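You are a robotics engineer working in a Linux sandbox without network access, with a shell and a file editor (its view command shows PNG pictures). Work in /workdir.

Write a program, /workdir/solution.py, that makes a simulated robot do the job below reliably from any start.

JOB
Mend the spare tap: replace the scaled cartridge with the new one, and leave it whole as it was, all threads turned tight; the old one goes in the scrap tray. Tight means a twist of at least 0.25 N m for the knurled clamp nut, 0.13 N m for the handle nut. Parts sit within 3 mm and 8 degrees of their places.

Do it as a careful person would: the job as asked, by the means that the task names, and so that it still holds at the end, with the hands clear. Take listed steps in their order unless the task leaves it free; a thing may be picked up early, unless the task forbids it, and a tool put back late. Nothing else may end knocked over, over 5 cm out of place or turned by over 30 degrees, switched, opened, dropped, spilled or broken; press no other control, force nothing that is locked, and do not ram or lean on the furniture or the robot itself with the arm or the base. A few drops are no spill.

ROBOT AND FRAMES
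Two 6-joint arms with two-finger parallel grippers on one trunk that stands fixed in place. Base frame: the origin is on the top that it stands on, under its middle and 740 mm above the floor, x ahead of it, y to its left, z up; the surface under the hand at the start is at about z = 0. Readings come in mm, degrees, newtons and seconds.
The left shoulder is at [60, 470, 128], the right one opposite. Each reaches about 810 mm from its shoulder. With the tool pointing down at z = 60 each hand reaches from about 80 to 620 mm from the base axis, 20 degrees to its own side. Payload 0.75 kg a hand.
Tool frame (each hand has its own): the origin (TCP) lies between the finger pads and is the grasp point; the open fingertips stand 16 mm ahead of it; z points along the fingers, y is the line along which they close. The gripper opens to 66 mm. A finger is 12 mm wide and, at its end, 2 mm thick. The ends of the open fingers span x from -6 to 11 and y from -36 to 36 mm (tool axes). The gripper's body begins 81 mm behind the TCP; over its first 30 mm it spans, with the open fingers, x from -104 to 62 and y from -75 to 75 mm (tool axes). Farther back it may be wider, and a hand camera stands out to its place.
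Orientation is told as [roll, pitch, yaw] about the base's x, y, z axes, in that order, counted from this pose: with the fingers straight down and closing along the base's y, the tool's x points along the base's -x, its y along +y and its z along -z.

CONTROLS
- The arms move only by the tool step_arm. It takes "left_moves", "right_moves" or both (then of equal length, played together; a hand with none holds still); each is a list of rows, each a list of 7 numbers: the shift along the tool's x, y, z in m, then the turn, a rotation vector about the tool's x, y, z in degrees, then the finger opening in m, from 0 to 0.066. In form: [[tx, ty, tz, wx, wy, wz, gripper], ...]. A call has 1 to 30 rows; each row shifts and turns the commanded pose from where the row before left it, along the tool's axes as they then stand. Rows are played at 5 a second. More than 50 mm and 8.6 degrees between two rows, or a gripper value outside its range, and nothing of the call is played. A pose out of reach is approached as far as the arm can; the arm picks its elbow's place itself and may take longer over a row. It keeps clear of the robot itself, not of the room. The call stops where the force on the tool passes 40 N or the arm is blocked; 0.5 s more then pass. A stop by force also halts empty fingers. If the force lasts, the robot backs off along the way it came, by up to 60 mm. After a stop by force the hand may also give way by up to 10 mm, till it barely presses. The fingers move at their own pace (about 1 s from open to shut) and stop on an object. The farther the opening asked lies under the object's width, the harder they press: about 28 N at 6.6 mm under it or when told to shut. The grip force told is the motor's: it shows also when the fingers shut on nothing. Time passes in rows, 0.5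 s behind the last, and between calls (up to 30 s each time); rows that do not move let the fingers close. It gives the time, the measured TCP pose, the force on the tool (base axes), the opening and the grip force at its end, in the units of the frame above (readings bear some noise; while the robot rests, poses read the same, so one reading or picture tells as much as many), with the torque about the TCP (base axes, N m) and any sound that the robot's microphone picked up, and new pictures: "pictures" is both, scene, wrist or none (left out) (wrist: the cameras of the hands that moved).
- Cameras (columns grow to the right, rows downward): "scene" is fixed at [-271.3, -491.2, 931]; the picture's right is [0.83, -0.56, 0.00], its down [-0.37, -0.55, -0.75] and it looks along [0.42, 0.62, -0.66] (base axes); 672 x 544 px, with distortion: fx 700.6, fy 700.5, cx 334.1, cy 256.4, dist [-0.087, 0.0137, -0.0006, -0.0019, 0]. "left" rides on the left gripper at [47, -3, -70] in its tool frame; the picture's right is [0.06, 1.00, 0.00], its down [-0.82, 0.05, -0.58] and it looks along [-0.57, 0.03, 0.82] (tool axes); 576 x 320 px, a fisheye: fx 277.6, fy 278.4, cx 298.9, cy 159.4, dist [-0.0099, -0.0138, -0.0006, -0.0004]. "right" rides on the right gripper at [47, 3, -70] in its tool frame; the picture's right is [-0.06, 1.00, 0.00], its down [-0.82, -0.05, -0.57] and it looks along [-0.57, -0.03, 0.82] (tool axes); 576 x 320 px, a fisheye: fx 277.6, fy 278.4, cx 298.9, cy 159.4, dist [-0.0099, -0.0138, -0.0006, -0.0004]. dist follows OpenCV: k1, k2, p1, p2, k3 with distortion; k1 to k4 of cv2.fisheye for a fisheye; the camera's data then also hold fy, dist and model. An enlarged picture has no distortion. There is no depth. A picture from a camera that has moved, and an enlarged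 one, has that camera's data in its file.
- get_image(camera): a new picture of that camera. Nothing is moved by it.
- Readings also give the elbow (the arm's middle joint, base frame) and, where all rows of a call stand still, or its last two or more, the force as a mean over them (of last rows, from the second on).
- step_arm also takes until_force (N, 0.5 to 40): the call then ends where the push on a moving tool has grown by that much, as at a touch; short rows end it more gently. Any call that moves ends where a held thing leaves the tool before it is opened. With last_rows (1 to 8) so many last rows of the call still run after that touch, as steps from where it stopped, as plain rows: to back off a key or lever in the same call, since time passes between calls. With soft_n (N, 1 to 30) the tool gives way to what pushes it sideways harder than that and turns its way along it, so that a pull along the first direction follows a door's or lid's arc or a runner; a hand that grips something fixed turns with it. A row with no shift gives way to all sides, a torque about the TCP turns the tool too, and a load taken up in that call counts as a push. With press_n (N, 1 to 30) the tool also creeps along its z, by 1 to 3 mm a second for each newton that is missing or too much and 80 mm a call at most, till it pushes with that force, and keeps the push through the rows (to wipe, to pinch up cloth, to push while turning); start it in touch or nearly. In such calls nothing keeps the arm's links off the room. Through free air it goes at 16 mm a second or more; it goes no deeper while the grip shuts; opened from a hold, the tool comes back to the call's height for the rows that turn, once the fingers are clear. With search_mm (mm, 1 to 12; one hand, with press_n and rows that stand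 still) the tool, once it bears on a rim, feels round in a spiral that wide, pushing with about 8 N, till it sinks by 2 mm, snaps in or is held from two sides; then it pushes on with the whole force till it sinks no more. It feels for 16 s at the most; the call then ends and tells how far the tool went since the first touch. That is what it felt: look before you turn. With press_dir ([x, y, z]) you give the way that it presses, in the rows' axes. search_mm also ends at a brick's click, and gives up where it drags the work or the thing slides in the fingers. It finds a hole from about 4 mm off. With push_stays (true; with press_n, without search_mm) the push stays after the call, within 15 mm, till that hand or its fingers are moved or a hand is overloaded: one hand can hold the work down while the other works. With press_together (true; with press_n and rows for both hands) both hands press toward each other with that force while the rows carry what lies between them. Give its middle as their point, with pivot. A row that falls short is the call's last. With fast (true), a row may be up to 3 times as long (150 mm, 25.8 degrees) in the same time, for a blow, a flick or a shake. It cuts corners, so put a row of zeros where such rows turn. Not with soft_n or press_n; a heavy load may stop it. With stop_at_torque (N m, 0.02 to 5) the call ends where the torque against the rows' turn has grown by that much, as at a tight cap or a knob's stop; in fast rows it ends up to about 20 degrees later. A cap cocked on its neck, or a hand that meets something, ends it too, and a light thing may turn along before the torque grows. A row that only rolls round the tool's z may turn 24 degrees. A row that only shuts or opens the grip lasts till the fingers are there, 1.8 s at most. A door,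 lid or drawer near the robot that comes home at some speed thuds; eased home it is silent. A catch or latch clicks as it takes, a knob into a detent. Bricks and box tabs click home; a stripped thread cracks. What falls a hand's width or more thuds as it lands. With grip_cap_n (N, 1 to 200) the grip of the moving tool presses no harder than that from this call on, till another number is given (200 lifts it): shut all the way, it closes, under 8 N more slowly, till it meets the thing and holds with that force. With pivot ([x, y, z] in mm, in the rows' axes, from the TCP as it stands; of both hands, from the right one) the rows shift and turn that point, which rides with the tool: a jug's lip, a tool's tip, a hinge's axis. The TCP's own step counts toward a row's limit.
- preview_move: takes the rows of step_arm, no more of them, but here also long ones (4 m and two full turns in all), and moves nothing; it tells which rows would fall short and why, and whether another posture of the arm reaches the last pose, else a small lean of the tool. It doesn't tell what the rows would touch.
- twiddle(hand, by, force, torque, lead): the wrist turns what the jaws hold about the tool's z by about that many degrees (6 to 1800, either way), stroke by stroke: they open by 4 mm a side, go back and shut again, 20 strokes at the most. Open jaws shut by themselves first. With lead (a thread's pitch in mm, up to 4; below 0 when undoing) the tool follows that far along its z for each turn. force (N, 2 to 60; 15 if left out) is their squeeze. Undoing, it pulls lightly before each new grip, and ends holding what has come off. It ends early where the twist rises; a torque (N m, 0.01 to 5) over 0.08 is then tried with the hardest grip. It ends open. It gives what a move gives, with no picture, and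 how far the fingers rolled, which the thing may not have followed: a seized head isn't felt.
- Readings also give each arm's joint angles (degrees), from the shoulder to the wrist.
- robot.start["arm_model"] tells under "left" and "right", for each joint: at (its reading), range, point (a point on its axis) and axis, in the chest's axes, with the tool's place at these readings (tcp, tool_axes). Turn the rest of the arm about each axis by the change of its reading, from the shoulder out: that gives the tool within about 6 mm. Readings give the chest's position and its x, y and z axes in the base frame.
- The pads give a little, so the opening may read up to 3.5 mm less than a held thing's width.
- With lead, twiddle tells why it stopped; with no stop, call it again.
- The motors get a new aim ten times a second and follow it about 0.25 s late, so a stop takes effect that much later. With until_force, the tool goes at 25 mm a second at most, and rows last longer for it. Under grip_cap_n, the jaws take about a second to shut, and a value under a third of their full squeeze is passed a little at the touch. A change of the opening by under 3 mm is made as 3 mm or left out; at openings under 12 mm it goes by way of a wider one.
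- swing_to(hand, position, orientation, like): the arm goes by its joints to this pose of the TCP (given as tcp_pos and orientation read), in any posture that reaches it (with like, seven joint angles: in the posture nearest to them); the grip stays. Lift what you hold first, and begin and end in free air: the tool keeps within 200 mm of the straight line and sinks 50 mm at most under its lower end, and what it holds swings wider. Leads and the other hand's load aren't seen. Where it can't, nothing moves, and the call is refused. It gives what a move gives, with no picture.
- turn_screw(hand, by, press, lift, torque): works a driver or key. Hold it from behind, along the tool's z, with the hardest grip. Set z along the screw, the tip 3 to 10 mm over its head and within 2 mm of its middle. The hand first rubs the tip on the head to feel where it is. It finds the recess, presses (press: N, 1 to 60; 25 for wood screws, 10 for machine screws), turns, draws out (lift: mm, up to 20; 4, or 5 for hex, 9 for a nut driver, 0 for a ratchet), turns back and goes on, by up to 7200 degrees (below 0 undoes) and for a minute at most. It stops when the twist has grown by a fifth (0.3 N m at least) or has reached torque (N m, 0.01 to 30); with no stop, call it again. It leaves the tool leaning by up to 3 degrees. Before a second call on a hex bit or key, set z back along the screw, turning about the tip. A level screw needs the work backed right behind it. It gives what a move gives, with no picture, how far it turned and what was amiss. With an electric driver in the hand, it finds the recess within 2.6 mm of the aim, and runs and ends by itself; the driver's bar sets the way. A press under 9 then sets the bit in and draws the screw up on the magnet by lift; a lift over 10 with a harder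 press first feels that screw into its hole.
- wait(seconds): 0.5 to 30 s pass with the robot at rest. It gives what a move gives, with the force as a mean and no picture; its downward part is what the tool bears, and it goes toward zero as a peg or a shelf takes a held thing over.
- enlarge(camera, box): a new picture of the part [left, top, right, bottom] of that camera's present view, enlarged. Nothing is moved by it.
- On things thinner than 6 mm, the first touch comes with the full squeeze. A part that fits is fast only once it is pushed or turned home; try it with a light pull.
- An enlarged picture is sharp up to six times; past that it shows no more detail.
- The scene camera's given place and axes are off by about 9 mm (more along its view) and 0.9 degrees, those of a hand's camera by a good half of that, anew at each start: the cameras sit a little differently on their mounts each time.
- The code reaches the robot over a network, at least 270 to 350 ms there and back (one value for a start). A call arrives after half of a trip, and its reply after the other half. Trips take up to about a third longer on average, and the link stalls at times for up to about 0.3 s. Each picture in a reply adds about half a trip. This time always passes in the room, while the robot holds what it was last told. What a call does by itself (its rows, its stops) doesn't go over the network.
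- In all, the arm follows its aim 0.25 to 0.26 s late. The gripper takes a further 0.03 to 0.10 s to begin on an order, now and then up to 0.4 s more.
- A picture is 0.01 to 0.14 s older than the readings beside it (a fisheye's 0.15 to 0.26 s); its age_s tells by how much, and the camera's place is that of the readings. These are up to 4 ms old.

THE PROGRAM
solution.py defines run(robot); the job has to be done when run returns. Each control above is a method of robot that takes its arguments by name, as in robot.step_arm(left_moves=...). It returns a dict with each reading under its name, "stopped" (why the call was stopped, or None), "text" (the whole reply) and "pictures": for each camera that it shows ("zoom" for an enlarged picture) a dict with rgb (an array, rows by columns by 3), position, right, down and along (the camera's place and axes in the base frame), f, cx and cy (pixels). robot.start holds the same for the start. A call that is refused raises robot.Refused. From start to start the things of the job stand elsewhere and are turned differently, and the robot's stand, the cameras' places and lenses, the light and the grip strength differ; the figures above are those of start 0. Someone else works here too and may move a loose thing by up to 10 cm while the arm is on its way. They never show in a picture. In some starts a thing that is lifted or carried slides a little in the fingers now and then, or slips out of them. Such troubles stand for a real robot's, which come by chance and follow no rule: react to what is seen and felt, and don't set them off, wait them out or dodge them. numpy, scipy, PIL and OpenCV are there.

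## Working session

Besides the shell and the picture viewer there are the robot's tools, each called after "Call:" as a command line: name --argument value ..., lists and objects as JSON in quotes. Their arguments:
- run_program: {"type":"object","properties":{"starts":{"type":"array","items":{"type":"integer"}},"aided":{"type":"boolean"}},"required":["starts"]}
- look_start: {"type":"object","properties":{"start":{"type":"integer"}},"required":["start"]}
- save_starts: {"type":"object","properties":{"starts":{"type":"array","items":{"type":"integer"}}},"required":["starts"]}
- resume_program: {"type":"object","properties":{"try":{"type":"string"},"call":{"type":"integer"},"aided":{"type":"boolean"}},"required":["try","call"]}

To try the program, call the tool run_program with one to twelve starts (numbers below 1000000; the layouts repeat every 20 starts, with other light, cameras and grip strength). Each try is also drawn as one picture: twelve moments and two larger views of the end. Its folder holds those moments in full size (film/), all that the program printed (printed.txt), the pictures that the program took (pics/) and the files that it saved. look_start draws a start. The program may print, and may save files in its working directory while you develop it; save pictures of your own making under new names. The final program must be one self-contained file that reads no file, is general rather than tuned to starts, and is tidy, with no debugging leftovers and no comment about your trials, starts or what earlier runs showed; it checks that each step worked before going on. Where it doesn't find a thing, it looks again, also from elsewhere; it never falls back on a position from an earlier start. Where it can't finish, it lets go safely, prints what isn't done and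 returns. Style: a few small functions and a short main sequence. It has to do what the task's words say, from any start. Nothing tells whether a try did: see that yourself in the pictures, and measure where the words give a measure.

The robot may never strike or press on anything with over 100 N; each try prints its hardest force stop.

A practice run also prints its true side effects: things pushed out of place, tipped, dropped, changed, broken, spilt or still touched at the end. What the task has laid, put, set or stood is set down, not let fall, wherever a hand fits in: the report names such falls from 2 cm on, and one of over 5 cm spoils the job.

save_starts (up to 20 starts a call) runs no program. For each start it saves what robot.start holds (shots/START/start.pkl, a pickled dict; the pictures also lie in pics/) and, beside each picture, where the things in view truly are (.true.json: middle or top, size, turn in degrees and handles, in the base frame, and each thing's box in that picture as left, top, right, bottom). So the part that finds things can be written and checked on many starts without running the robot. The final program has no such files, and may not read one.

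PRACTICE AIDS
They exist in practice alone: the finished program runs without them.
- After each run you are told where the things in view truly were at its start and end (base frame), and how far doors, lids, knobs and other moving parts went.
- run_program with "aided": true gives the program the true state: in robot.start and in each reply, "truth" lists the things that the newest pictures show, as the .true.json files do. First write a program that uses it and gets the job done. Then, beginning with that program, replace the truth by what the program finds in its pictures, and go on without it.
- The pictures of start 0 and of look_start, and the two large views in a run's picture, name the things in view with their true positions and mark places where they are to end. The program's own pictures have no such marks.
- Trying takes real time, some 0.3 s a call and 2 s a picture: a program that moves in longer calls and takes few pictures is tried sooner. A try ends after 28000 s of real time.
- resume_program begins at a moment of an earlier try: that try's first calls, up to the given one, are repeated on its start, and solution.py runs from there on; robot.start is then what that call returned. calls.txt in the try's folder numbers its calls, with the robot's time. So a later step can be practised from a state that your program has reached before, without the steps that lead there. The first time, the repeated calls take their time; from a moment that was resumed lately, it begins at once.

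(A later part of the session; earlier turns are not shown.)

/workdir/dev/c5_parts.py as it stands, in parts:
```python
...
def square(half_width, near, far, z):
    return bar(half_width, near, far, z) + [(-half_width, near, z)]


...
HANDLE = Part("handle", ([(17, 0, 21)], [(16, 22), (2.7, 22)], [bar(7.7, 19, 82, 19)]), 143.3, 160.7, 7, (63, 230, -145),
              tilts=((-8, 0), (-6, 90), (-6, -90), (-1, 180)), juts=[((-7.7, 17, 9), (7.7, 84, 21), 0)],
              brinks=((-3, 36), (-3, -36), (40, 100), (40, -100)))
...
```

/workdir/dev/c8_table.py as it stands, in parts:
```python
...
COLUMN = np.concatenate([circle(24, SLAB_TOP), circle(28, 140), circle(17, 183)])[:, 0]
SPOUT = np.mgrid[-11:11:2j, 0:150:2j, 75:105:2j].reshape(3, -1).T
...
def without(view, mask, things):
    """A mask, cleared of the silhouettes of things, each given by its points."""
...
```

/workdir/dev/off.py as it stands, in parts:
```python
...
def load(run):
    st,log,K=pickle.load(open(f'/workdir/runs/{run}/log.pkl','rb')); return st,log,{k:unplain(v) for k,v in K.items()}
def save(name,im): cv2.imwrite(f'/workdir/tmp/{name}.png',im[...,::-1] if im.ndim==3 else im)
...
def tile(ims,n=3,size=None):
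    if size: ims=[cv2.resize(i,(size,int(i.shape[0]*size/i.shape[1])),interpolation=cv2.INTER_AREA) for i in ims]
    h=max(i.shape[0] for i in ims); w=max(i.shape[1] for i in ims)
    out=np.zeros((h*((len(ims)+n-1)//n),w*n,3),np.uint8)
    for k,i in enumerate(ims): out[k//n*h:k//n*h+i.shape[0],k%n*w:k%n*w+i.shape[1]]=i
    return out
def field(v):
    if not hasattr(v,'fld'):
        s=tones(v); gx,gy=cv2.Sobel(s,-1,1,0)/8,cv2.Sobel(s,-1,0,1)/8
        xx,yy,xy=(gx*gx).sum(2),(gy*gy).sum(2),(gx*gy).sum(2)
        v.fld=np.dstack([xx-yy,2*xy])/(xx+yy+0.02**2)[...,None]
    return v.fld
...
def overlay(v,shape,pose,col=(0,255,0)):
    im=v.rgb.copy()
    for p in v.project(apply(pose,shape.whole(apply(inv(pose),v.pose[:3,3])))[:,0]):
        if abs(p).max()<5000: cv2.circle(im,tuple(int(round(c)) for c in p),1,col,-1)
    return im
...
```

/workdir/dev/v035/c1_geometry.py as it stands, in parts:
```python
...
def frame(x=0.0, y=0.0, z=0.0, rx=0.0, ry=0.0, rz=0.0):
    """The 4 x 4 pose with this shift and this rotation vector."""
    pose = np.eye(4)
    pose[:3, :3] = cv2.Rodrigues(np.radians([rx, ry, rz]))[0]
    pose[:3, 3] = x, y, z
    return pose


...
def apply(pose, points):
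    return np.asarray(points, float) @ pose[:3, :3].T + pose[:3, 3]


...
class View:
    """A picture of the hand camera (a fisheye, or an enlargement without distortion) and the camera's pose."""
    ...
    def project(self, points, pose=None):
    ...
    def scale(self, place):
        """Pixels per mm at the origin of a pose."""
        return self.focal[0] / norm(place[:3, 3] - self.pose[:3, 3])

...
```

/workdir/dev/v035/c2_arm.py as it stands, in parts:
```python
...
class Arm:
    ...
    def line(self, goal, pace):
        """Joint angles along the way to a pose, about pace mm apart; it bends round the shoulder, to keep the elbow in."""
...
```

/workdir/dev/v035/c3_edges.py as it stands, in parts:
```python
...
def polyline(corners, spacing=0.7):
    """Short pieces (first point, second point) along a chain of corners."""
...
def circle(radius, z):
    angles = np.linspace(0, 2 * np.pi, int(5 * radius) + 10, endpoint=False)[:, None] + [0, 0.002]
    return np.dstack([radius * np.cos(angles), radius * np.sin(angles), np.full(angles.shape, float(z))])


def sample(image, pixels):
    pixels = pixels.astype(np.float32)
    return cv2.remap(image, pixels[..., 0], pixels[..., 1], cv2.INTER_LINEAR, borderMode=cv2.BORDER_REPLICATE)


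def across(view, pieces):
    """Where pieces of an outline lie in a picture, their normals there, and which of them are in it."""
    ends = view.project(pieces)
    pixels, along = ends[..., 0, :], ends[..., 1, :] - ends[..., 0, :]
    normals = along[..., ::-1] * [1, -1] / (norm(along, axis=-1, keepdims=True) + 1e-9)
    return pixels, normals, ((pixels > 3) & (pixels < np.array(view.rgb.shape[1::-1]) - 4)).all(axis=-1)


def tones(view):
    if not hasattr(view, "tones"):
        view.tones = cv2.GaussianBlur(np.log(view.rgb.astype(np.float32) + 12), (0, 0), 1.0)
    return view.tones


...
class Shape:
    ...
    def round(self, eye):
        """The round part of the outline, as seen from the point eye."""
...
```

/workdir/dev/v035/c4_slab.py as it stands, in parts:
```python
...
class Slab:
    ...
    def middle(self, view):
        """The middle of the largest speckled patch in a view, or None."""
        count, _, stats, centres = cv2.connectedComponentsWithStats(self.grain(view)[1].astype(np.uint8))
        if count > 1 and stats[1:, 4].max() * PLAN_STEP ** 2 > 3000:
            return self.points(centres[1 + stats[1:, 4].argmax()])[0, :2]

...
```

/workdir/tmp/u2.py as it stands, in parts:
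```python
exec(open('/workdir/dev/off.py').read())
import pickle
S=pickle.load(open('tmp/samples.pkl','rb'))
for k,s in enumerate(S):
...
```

```bash
cd /workdir; cat > tmp/u3.py <<'E'
exec(open('/workdir/dev/off.py').read())
import pickle
S=pickle.load(open('tmp/samples.pkl','rb'))
ims=[]
for k in (0,21,57,176,242,250,272,324):
    for l,p in S[k][6]:
        im=l['rgb'].copy(); cv2.putText(im,str(k),(5,40),0,1.3,(0,255,0),3); ims.append(im)
save('a',tile(ims,4,400))
E
rm -f tmp/a.png; python3 tmp/u3.py
```

```text
(no output)
```

View /workdir/tmp/a.png

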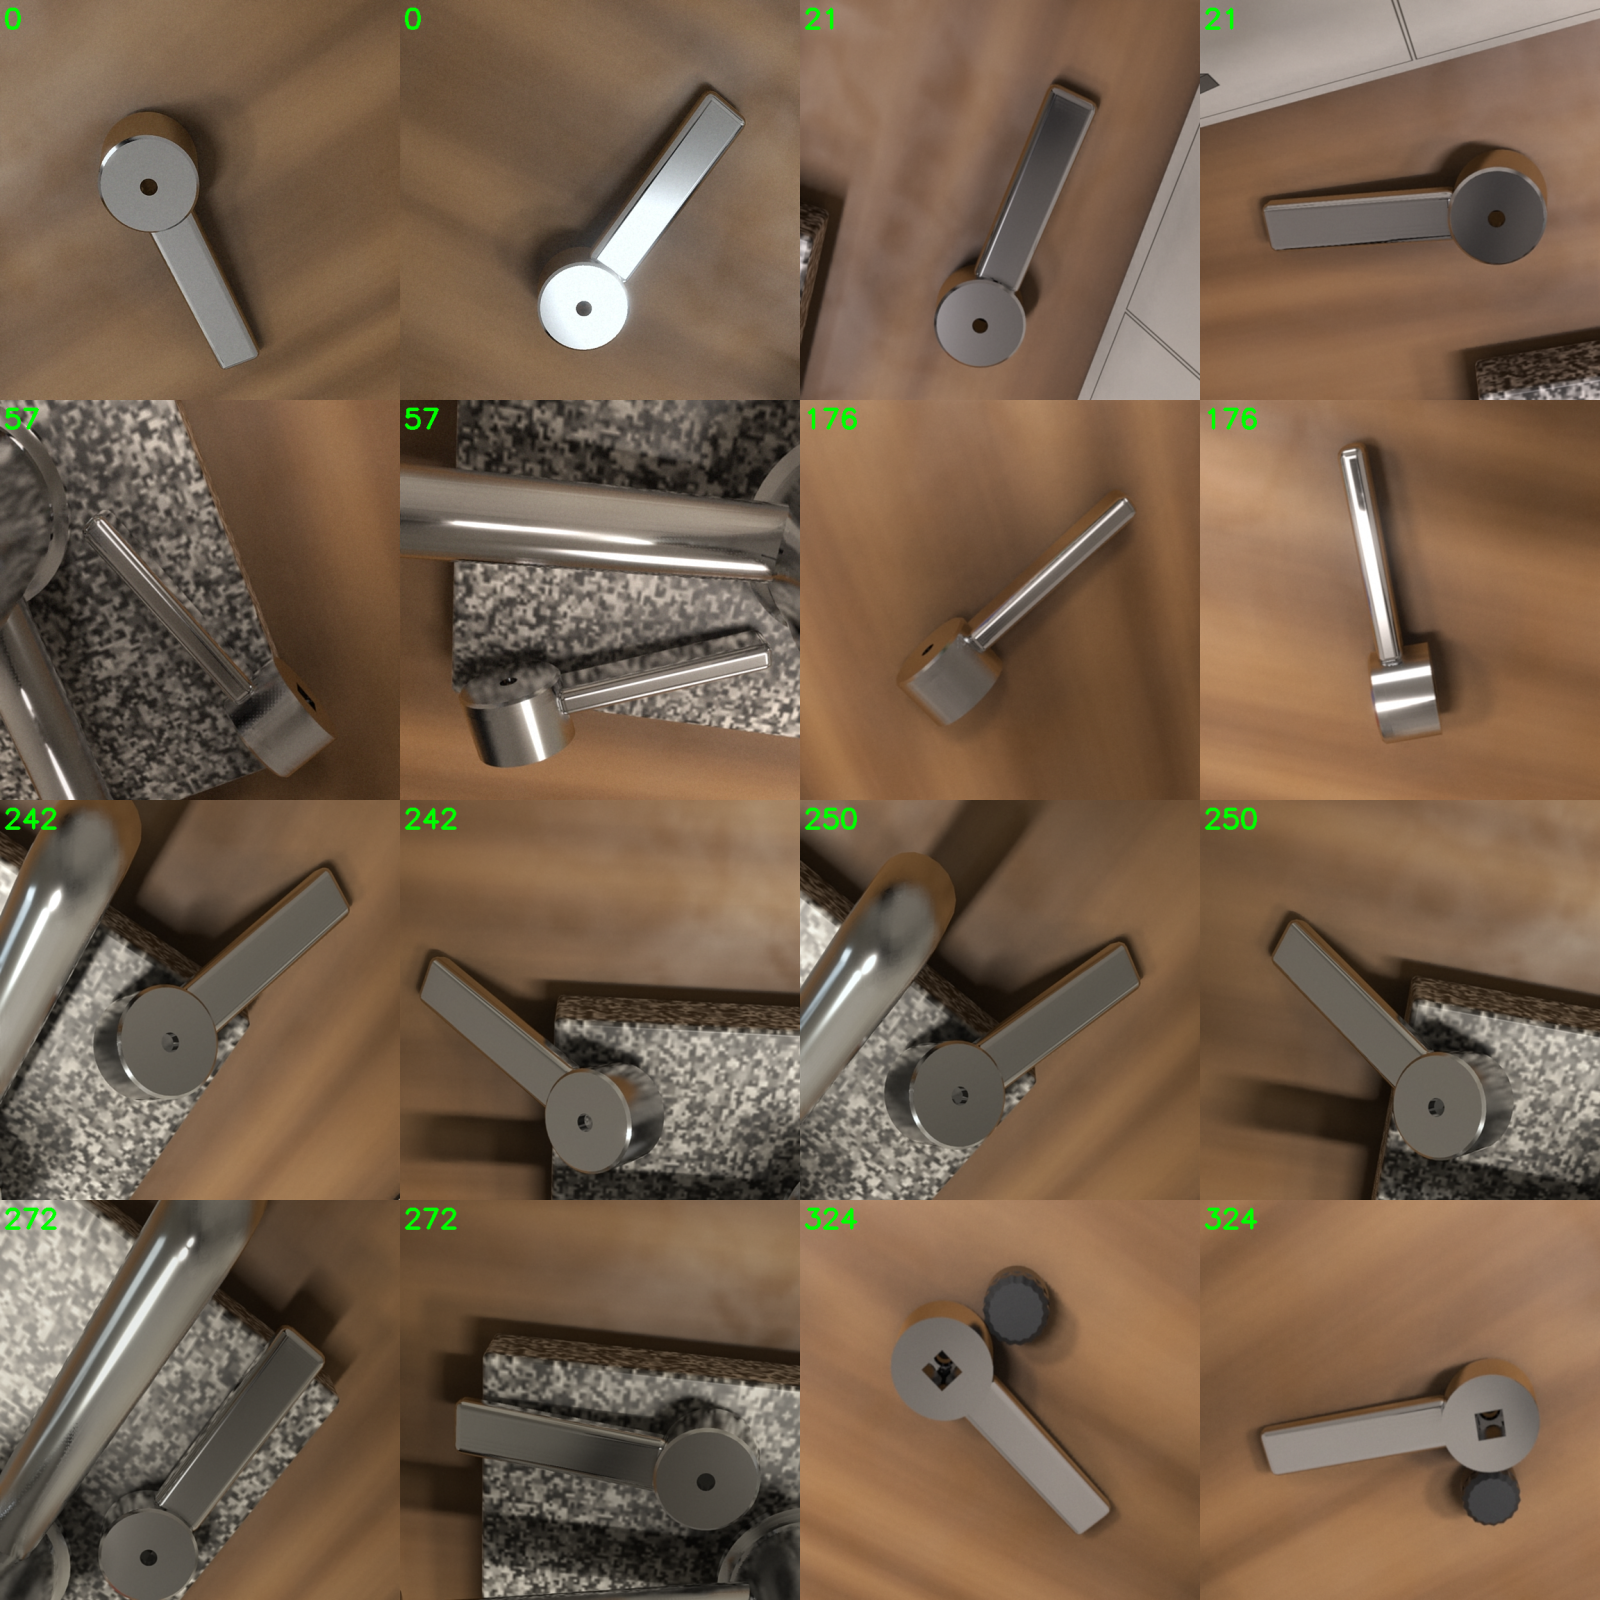

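View /workdir/start0/pics/000_scene.png

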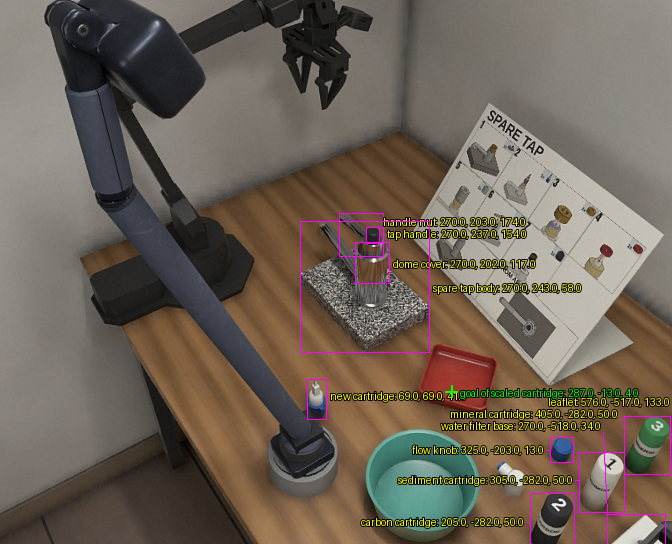

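```bash
cd /workdir; cat tmp/t3.py; python3 -c "
import pickle,numpy as np
np.set_printoptions(precision=0,suppress=True)
for i,l in enumerate(pickle.load(open('tmp/layouts.pkl','rb'))): print(i,l)"
```

```text
exec(open('dev/off.py').read())
import json,time
st,log,K=load('032_start3'); a=Arm(Fake(st))
for s in range(20):
    T={t['name']:t for t in json.load(open(f'shots/{s}/pics/000_scene.true.json'))['things']}
    if s==0: print(T['new cartridge'],list(T))
    g=lambda t:np.array(t.get('centre',t.get('middle',t.get('top'))))
    tap=Tap.__new__(Tap); tap.drift=np.eye(4); tap.on_slab=frame(*g(T['handle nut'])[:2]); tap.tray=frame(*g(T['scrap'])[:2],4); tap.strays=[]
    for p in COVERS: p.pose=tap.pose@frame(*p.spot[:2],rz=p.spot[2])@p.rests[0]
    OLD.pose=tap.tray
    out=[]
    for q in range(0,360,45):
        NEW.pose=frame(*g(T['new cartridge'])[:2],rz=q); t=time.time()
        sides=sum(any(usable(a,tap,NEW,turned(NEW,NEW.grasp,[u]))) for u in (90,0,-90,180,45,-45))
        try:
            pose,grasp,place=way_up(a,tap,NEW,NEW.grasp if sides else None)
            out.append('%d:%s'%(sides,'ok' if place is None else 'L%d/y%d/r%.1f>%s'%(lean(pose@grasp),heading(pose@grasp),room(tap,NEW,pose,grasp),(inv(tap.pose)@place)[:2,3].round().astype(int))))
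        except Trouble as e: out.append('FAIL')
    print(s,g(T['new cartridge'])[:2],sorted(set(out))[:5],'%.1fs'%(time.time()-t))
    if s<4: print('   lookouts',[int(norm((a.within_reach(tap.pose@hanging(*l))-tap.pose@hanging(*l))[:2,3])) for l in LOOKOUTS])
0 (array([270., 203.]), array([-201., -134.]), -1.0, array([  17., -216.]))
1 (array([270., 153.]), array([-160., -129.]), -101.0, array([  73., -235.]))
2 (array([320., 203.]), array([-184., -166.]), -163.0, array([   7., -249.]))
3 (array([270., 153.]), array([ -46., -166.]), -42.0, array([  91., -215.]))
4 (array([270., 153.]), array([-116., -130.]), -43.0, array([  29., -231.]))
5 (array([270., 203.]), array([-100., -161.]), 70.0, array([  44., -204.]))
6 (array([270., 153.]), array([-142., -206.]), 131.0, array([  68., -175.]))
7 (array([320., 153.]), array([ -56., -177.]), 81.0, array([ 108., -175.]))
8 (array([270., 203.]), array([  70., -133.]), -11.0, array([  34., -245.]))
9 (array([320., 203.]), array([  -8., -143.]), -24.0, array([  11., -283.]))
10 (array([320., 203.]), array([ -92., -119.]), -152.0, array([  47., -202.]))
11 (array([320., 153.]), array([  -3., -318.]), -58.0, array([  57., -154.]))
12 (array([270., 153.]), array([-154.,  -20.]), 31.0, array([  15., -234.]))
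13 (array([270., 153.]), array([-105., -154.]), 175.0, array([  22., -264.]))
14 (array([270., 203.]), array([-122., -169.]), 169.0, array([  15., -195.]))
15 (array([270., 153.]), array([ -99., -131.]), 54.0, array([  40., -182.]))
16 (array([270., 203.]), array([-135., -113.]), 161.0, array([ -11., -175.]))
17 (array([270., 153.]), array([ -26., -156.]), 26.0, array([  75., -172.]))
18 (array([270., 153.]), array([-169., -107.]), 108.0, array([  53., -191.]))
19 (array([270., 153.]), array([-170.,  -57.]), -179.0, array([   6., -199.]))
```

```bash
cd /workdir; cat > tmp/u4.py <<'E'
exec(open('/workdir/dev/off.py').read())
ims=[]
for s in (0,2,12,7):
    L=pickle.load(open(f'shots/{s}/start.pkl','rb'))['pictures']['scene']
    V=View(L); x,y=np.meshgrid(np.arange(-200,700,1.5),np.arange(700,-400,-1.5))
    q=apply(inv(V.pose),np.dstack([x,y,0*x]).reshape(-1,3))
    px=cv2.projectPoints(q,np.zeros(3),np.zeros(3),np.array([[L['f'],0,L['cx']],[0,L.get('fy',L['f']),L['cy']],[0,0,1]]),np.array(L['dist'],float))[0].reshape(*x.shape,2).astype(np.float32)
    im=cv2.remap(L['rgb'],px[...,0],px[...,1],cv2.INTER_CUBIC)
    for gx in range(-200,700,100): cv2.line(im,(int((gx+200)/1.5),0),(int((gx+200)/1.5),800),(0,255,0) if gx==0 else (255,255,0),1)
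    for gy in range(-400,700,100): cv2.line(im,(0,int((700-gy)/1.5)),(800,int((700-gy)/1.5)),(0,255,0) if gy==0 else (255,255,0),1)
    ims.append(im)
save('a',tile(ims,2))
E
rm -f tmp/a.png; python3 tmp/u4.py
```

```text
(no output)
```

View /workdir/tmp/a.png

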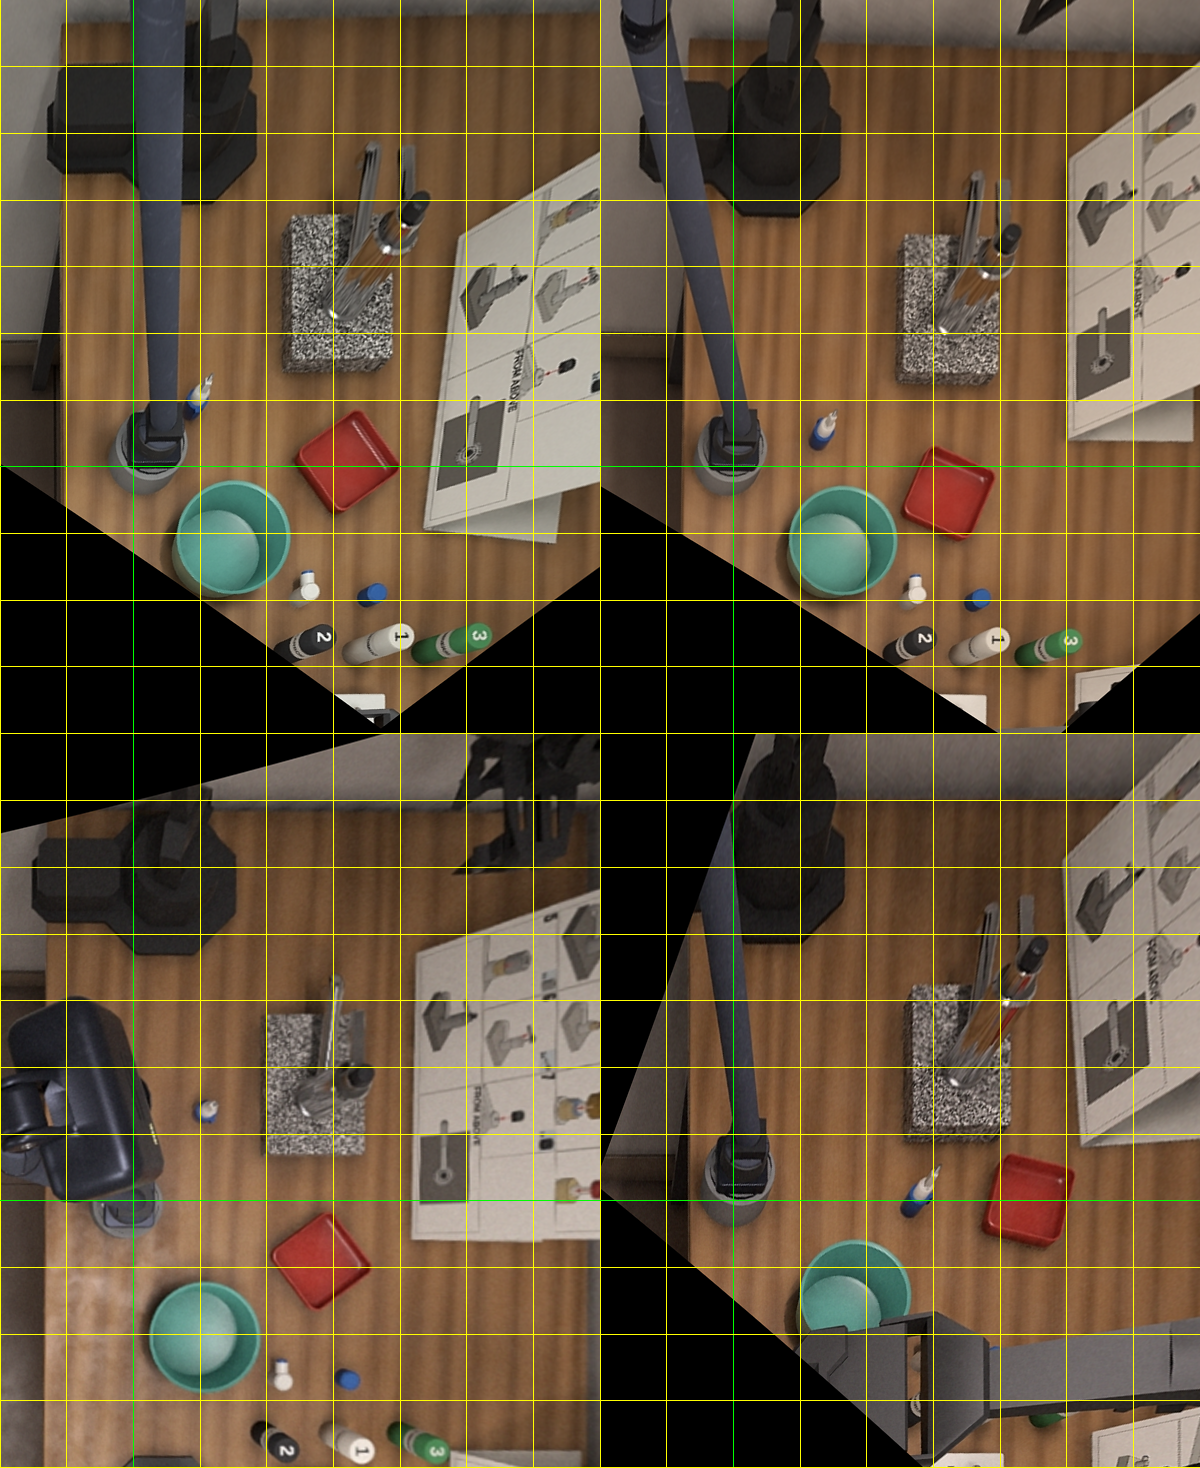

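```bash
cd /workdir
cat > tmp/u5.py <<'E'
exec(open('/workdir/dev/off.py').read())
import pickle
S=pickle.load(open('tmp/samples.pkl','rb'))
def chrome(view):
    t=tones(view)
    warm=cv2.GaussianBlur(t[...,0]-t[...,2],(0,0),1.5)
    speckled=np.sqrt(np.maximum(cv2.cornerMinEigenVal(t.mean(axis=2),11),0))
    return warm,speckled
ims=[]
for k in (21,57,176,242,272,324,247,355):
    for l,p in S[k][6]:
        v=View(l,p); w,s=chrome(v)
        im=np.dstack([np.clip(w/1.0,0,1),np.clip(s/0.03,0,1),(w<0.4)&(s<0.012)])*255; im=im.astype(np.uint8)
        cv2.putText(im,str(k),(5,40),0,1.3,(255,255,255),3); ims.append(im)
        print(k,np.percentile(w,[2,10,50,90]),np.percentile(s,[10,50,90])*100,v.scale(S[k][4]))
save('a',tile(ims,4,350))
E
rm -f tmp/a.png; python3 tmp/u5.py
```

```text
21 [0.06 0.1  0.4  0.5 ] [0.29 0.42 0.87] 3.7169212702856087
21 [0.08 0.1  0.43 0.59] [0.28 0.42 1.2 ] 3.694468436807968
57 [0.13 0.15 0.2  0.67] [ 0.91  2.26 10.08] 3.667432237921739
57 [0.07 0.13 0.19 0.64] [0.7  2.46 8.84] 3.675312070714727
176 [0.15 0.52 0.62 0.7 ] [0.4  0.57 0.84] 3.6842496989924665
176 [0.08 0.42 0.6  0.67] [0.35 0.48 0.75] 3.749704860921944
242 [0.08 0.11 0.44 0.61] [0.31 0.48 7.12] 3.650436977208154
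242 [0.1  0.12 0.47 0.6 ] [0.3  0.49 8.04] 3.6599855511671904
272 [0.04 0.09 0.15 0.61] [0.35 0.73 6.48] 3.622774751723524
272 [0.1  0.12 0.38 0.61] [0.34 0.87 9.89] 3.6235814476889727
324 [0.09 0.12 0.58 0.65] [0.32 0.43 0.67] 3.698118586390031
324 [0.09 0.15 0.57 0.63] [0.31 0.42 0.64] 3.6992735324609103
247 [0.39 0.42 0.61 1.05] [0.31 0.44 0.8 ] 3.6717992650450726
247 [0.33 0.38 0.51 0.98] [0.29 0.44 0.97] 3.691613475989316
355 [0.12 0.14 0.44 0.52] [0.28 0.42 7.15] 3.7382172452836815
355 [0.13 0.15 0.54 0.66] [0.34 0.53 6.88] 3.7490528897525666
```

View /workdir/tmp/a.png

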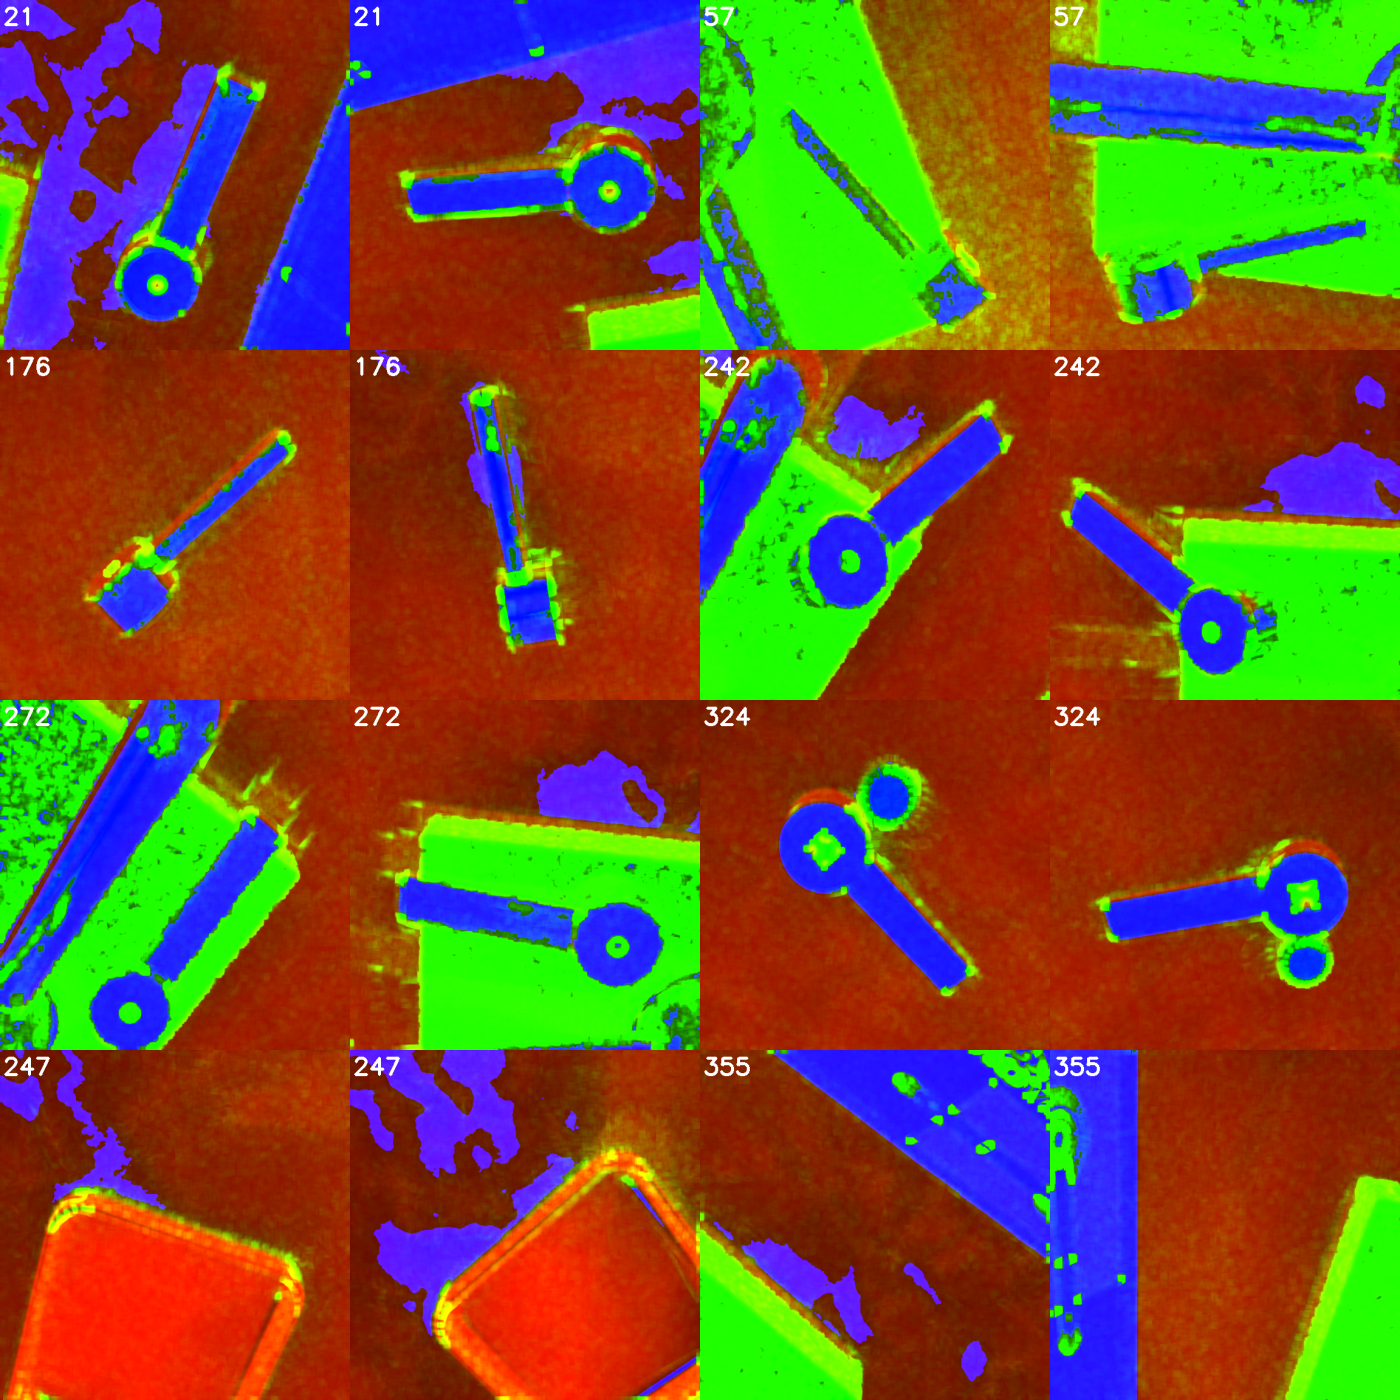

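```bash
cd /workdir; cat > tmp/u6.py <<'E'
exec(open('/workdir/dev/off.py').read())
import pickle,time
S=pickle.load(open('tmp/samples.pkl','rb'))
def warmth(view): return cv2.GaussianBlur(tones(view)[...,0]-tones(view)[...,2],(0,0),1.5)
def chrome(view,neutral,known):
    speckle=np.sqrt(abs(cv2.cornerMinEigenVal(tones(view).mean(axis=2),11)))
    mask=np.uint8((warmth(view)<neutral+0.12)&(speckle<0.02))
    wide=cv2.morphologyEx(cv2.morphologyEx(mask,cv2.MORPH_CLOSE,np.ones((15,15))),cv2.MORPH_OPEN,np.ones((131,131)))
    return (np.float32(mask>wide)*2-1)*without(view,np.ones_like(mask),known)
def skin():
    rim=circle(17,0)[::4,0]
    disc=[(x,y) for x in np.arange(-13.5,14,5.4) for y in np.arange(-13.5,14,5.4) if np.hypot(x,y)<16]
    P=[(p+[0,0,z],p/17) for p in rim for z in (4,11,18)]+[((*p,11+11*s),(0,0,s)) for p in disc for s in (-1,1)]
    for y in range(21,84,6):
        for s in (-1,1): P+=[((x,y,15.5+4.5*s),(0,0,s)) for x in (-5,0,5)]+[((7.7*s,y,z),(s,0,0)) for z in (13.5,17.5)]
    P=np.array(P,float); return P[:,0]-HANDLE.middle[:3,3],P[:,1]
PTS,NRM=skin()
def cover(views,fields,turns,places):
    R=turns.as_matrix().transpose(0,2,1); p=PTS@R+places[:,None]; n=NRM@R; score=0
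    for v,f in zip(views,fields):
        rays=places-v.pose[:3,3]; rays/=norm(rays,axis=1,keepdims=True)
        facing=-(n*rays[:,None]).sum(2)
        bright=rays[:,2:]+2*facing*n[...,2]>0.1
        px=v.project(p).astype(np.float32)
        score=score+(cv2.remap(f,px[...,0],px[...,1],cv2.INTER_LINEAR)*bright*facing.clip(0)).sum(1)
    return score/len(views)
def swarm(views,masks,place,N=4000,seed=0):
    rng=np.random.default_rng(seed)
    turns=Rotation.from_euler('ZXY',rng.uniform(-1,1,(N,3))*[180,40,180],degrees=True)
    places=place[:3,3]+rng.uniform([-25,-25,10],[25,25,50],(N,3))
    for size in np.geomspace(6,0.5,8):
        fields=[cv2.GaussianBlur(m,(0,0),2*size+2) for m in masks]
        score=cover(views,fields,turns,places)
        for _ in range(int(24/size**.7)):
            t=Rotation.from_rotvec(rng.normal(0,size,(len(places),3))*[1.5,1.5,1.5],degrees=True)*turns*Rotation.from_rotvec(rng.normal(0,size,(len(places),3))*[0,4,0],degrees=True); p=places+rng.normal(0,size,places.shape)*[.7,.7,1.4]
            s=cover(views,fields,t,p); b=s>score
            turns=Rotation.from_quat(np.where(b[:,None],t.as_quat(),turns.as_quat())); places=np.where(b[:,None],p,places); score=np.maximum(s,score)
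        best=np.argsort(-score)[:max(12,len(score)*2//5)]
        turns,places,score=turns[best],places[best],score[best]
    return [(frame(*p,*t.as_rotvec(degrees=True))@inv(HANDLE.middle),s) for t,p,s in zip(turns,places,score)]
if __name__=='__main__':
  ims=[]
  for k in (0,21,57,176,242,250,272,324,247,355):
    V=[View(l,p) for l,p in S[k][6]]; T=S[k][3]; t=time.time()
    M=[chrome(v,0.15,[apply(T,COLUMN),apply(T,SPOUT)]) for v in V]
    F=swarm(V,M,S[k][4])
    print(k,'%.1fs'%(time.time()-t))
    for pose,s in F[:12:4]:
        p=inv(T)@pose; print('    ',(p@HANDLE.middle)[:3,3],Rotation.from_matrix(p[:3,:3]).as_euler('ZXY',degrees=True).round(),round(s,1))
    for v in V: ims.append(overlay(v,HANDLE,F[0][0]))
  save('a',tile(ims,5,330))
E
rm -f tmp/a.png; python3 tmp/u6.py
```

```text
0 3.3s
     [ 37.4  254.71  -3.7 ] [-102.  -11.  170.] 50.7
     [ 35.2  256.74   2.35] [-103.  -14.  172.] 50.0
     [ 34.67 256.78   1.63] [-104.  -15.  176.] 49.4
21 3.2s
     [136.74 132.92   7.39] [-5. -5. -0.] 49.8
     [136.15 133.21  11.46] [ -3.  -3. 180.] 49.5
     [136.04 133.77  10.66] [ -3.  -1. 178.] 49.3
57 2.9s
     [-57.29  65.5   45.18] [-159.    3.  -86.] 16.1
     [-44.84  72.09  38.38] [-149.  -36.  122.] 13.6
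     [-53.82  76.14  22.97] [-147.  -42.  -72.] 10.7
176 3.8s
     [-204.83  -30.59   13.86] [113.  -1. -99.] 32.2
     [-204.08  -31.85   12.51] [111.  -5. -92.] 30.8
     [-207.64  -31.84   15.92] [ 112.   -9. -101.] 28.6
242 3.2s
     [ 54.35 123.99  30.  ] [-26. -39.  -2.] 42.7
     [ 55.04 124.4   37.22] [-25. -30. 178.] 42.2
     [ 51.36 124.88  29.57] [-25. -36.  17.] 41.5
250 3.4s
     [ 54.85 124.65  37.26] [-25. -29. 176.] 44.7
     [ 54.44 124.49  37.8 ] [-25. -30. 177.] 44.6
     [ 55.52 124.36  37.09] [-23. -31. 169.] 43.3
272 3.2s
     [43.9  74.29 40.59] [-3. -8.  5.] 49.6
     [44.04 73.69 39.41] [ -2. -10.   5.] 49.5
     [44.88 73.86 40.24] [-2. -9.  1.] 49.1
324 3.5s
     [ 22.11 310.28  10.35] [ -19.   -4. -180.] 49.7
     [ 22.23 310.4    9.83] [ -20.   -5. -177.] 49.6
     [ 21.36 310.31  10.81] [ -20.   -5. -174.] 49.2
247 3.0s
     [ -14.75 -195.01   42.36] [157.  39.  38.] 0.0
     [  15.47 -200.64   34.37] [-112.  -35.   11.] 0.0
     [ -15.03 -213.97   49.67] [  60.  -49. -159.] 0.0
355 2.9s
     [172.84 -66.2   32.08] [  7.  61. -99.] 12.0
     [158.01 -72.     6.74] [52. 47. 87.] 10.2
     [141.93 -80.36 -19.34] [113. -52.  34.] 8.5
```

View /workdir/tmp/a.png

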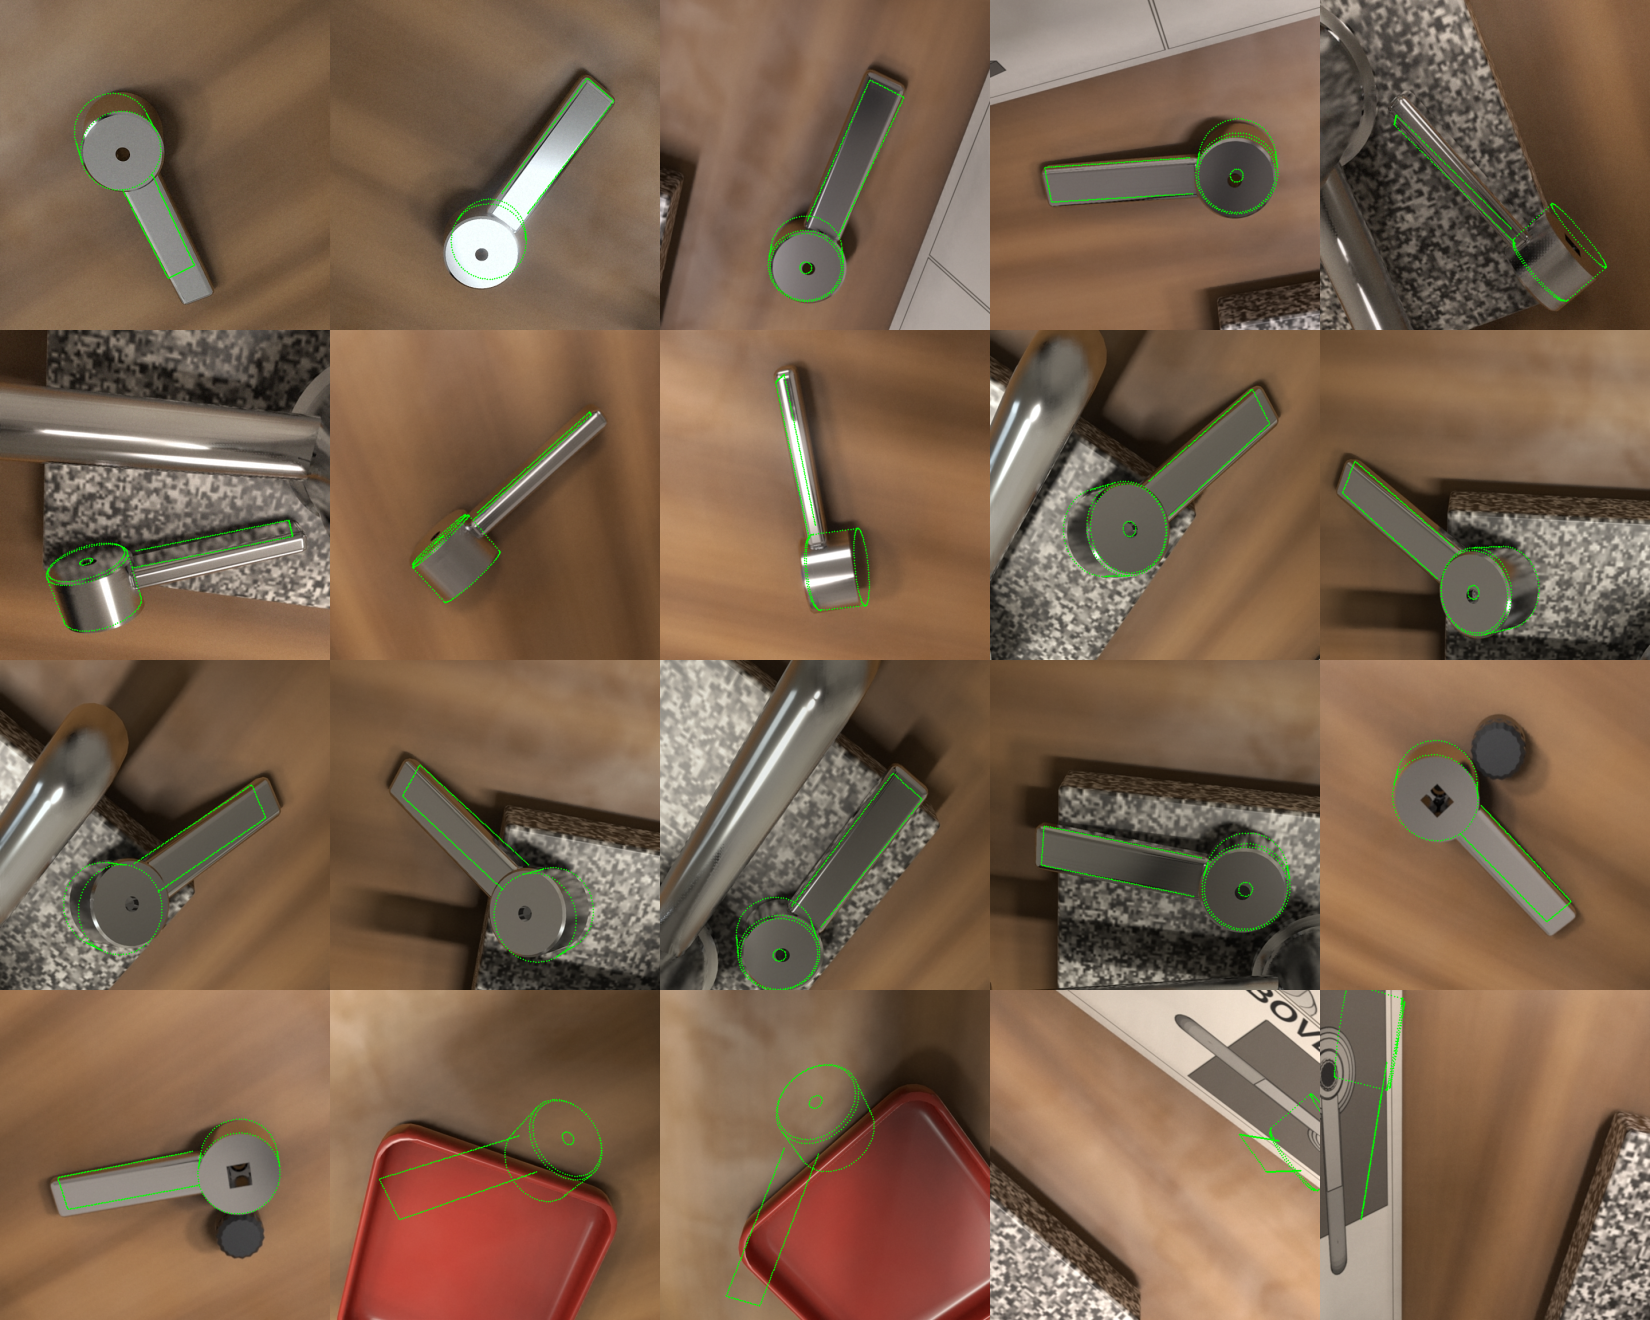

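```bash
cd /workdir; cat > tmp/u7.py <<'E'
__name__='x'; exec(open('tmp/u6.py').read())
def get(k):
    V=[View(l,p) for l,p in S[k][6]]; T=S[k][3]
    M=[chrome(v,0.15,[apply(T,COLUMN),apply(T,SPOUT)]) for v in V]
    return V,T,swarm(V,M,S[k][4])[0][0]
def linescore(V,pose,chain):
    s=0
    for v in V:
        p,n,ins=across(v,apply(pose,polyline(chain))); d=np.c_[n[:,0]**2-n[:,1]**2,2*n[:,0]*n[:,1]]
        s+=np.mean((sample(field(v),p[None])[0]*d).sum(1)*ins)
    return s/len(V)
ims=[]
for k in (324,176,57,76):
    V,T,pose=get(k)
    # constrain to a rest: hub circles + tip fit
    about=frame(*(pose@HANDLE.middle)[:3,3])
    for v in V:
        im=cv2.resize(v.rgb,None,fx=1,fy=1)
        for z,col in ((11,(255,0,0)),(20,(0,255,0))):
            for p in v.project(apply(pose,polyline(square(7.7,17,84,z),2)[:,0])): cv2.circle(im,tuple(int(round(c)) for c in p),1,col,-1)
        c=v.project(about[:3,3]).astype(int).clip(220,356); ims.append(im[c[1]-220:c[1]+220,c[0]-220:c[0]+220])
    p=inv(T)@pose; print(k,(p@HANDLE.middle)[:3,3],Rotation.from_matrix(p[:3,:3]).as_euler('ZXY',degrees=True).round())
save('a',tile(ims,4))
E
rm -f tmp/a.png; python3 tmp/u7.py; python3 - <<'E'
import json
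for t in json.load(open('/workdir/shots/0/pics/000_scene.true.json'))['things']:
    if 'handle' in t['name']: print(t)
E
```

```text
324 [ 22.11 310.28  10.35] [ -19.   -4. -180.]
176 [-204.83  -30.59   13.86] [113.  -1. -99.]
57 [-57.29  65.5   45.18] [-159.    3.  -86.]
76 [-57.92  64.46  48.67] [-161.   -7.  -96.]
{'name': 'tap handle', 'centre': [270.0, 237.0, 154.0], 'size': [33.0, 101.0, 22.0], 'yaw': -180.0, 'tilt': 0, 'foot_top_z': [143.0, 165.0], 'box': [339, 213, 383, 256]}
{'name': 'handle nut', 'centre': [270.0, 203.0, 174.0], 'size': [22.0, 22.0, 18.0], 'yaw': -180.0, 'tilt': 0, 'foot_top_z': [165.0, 183.0], 'box': [366, 227, 379, 243]}
```

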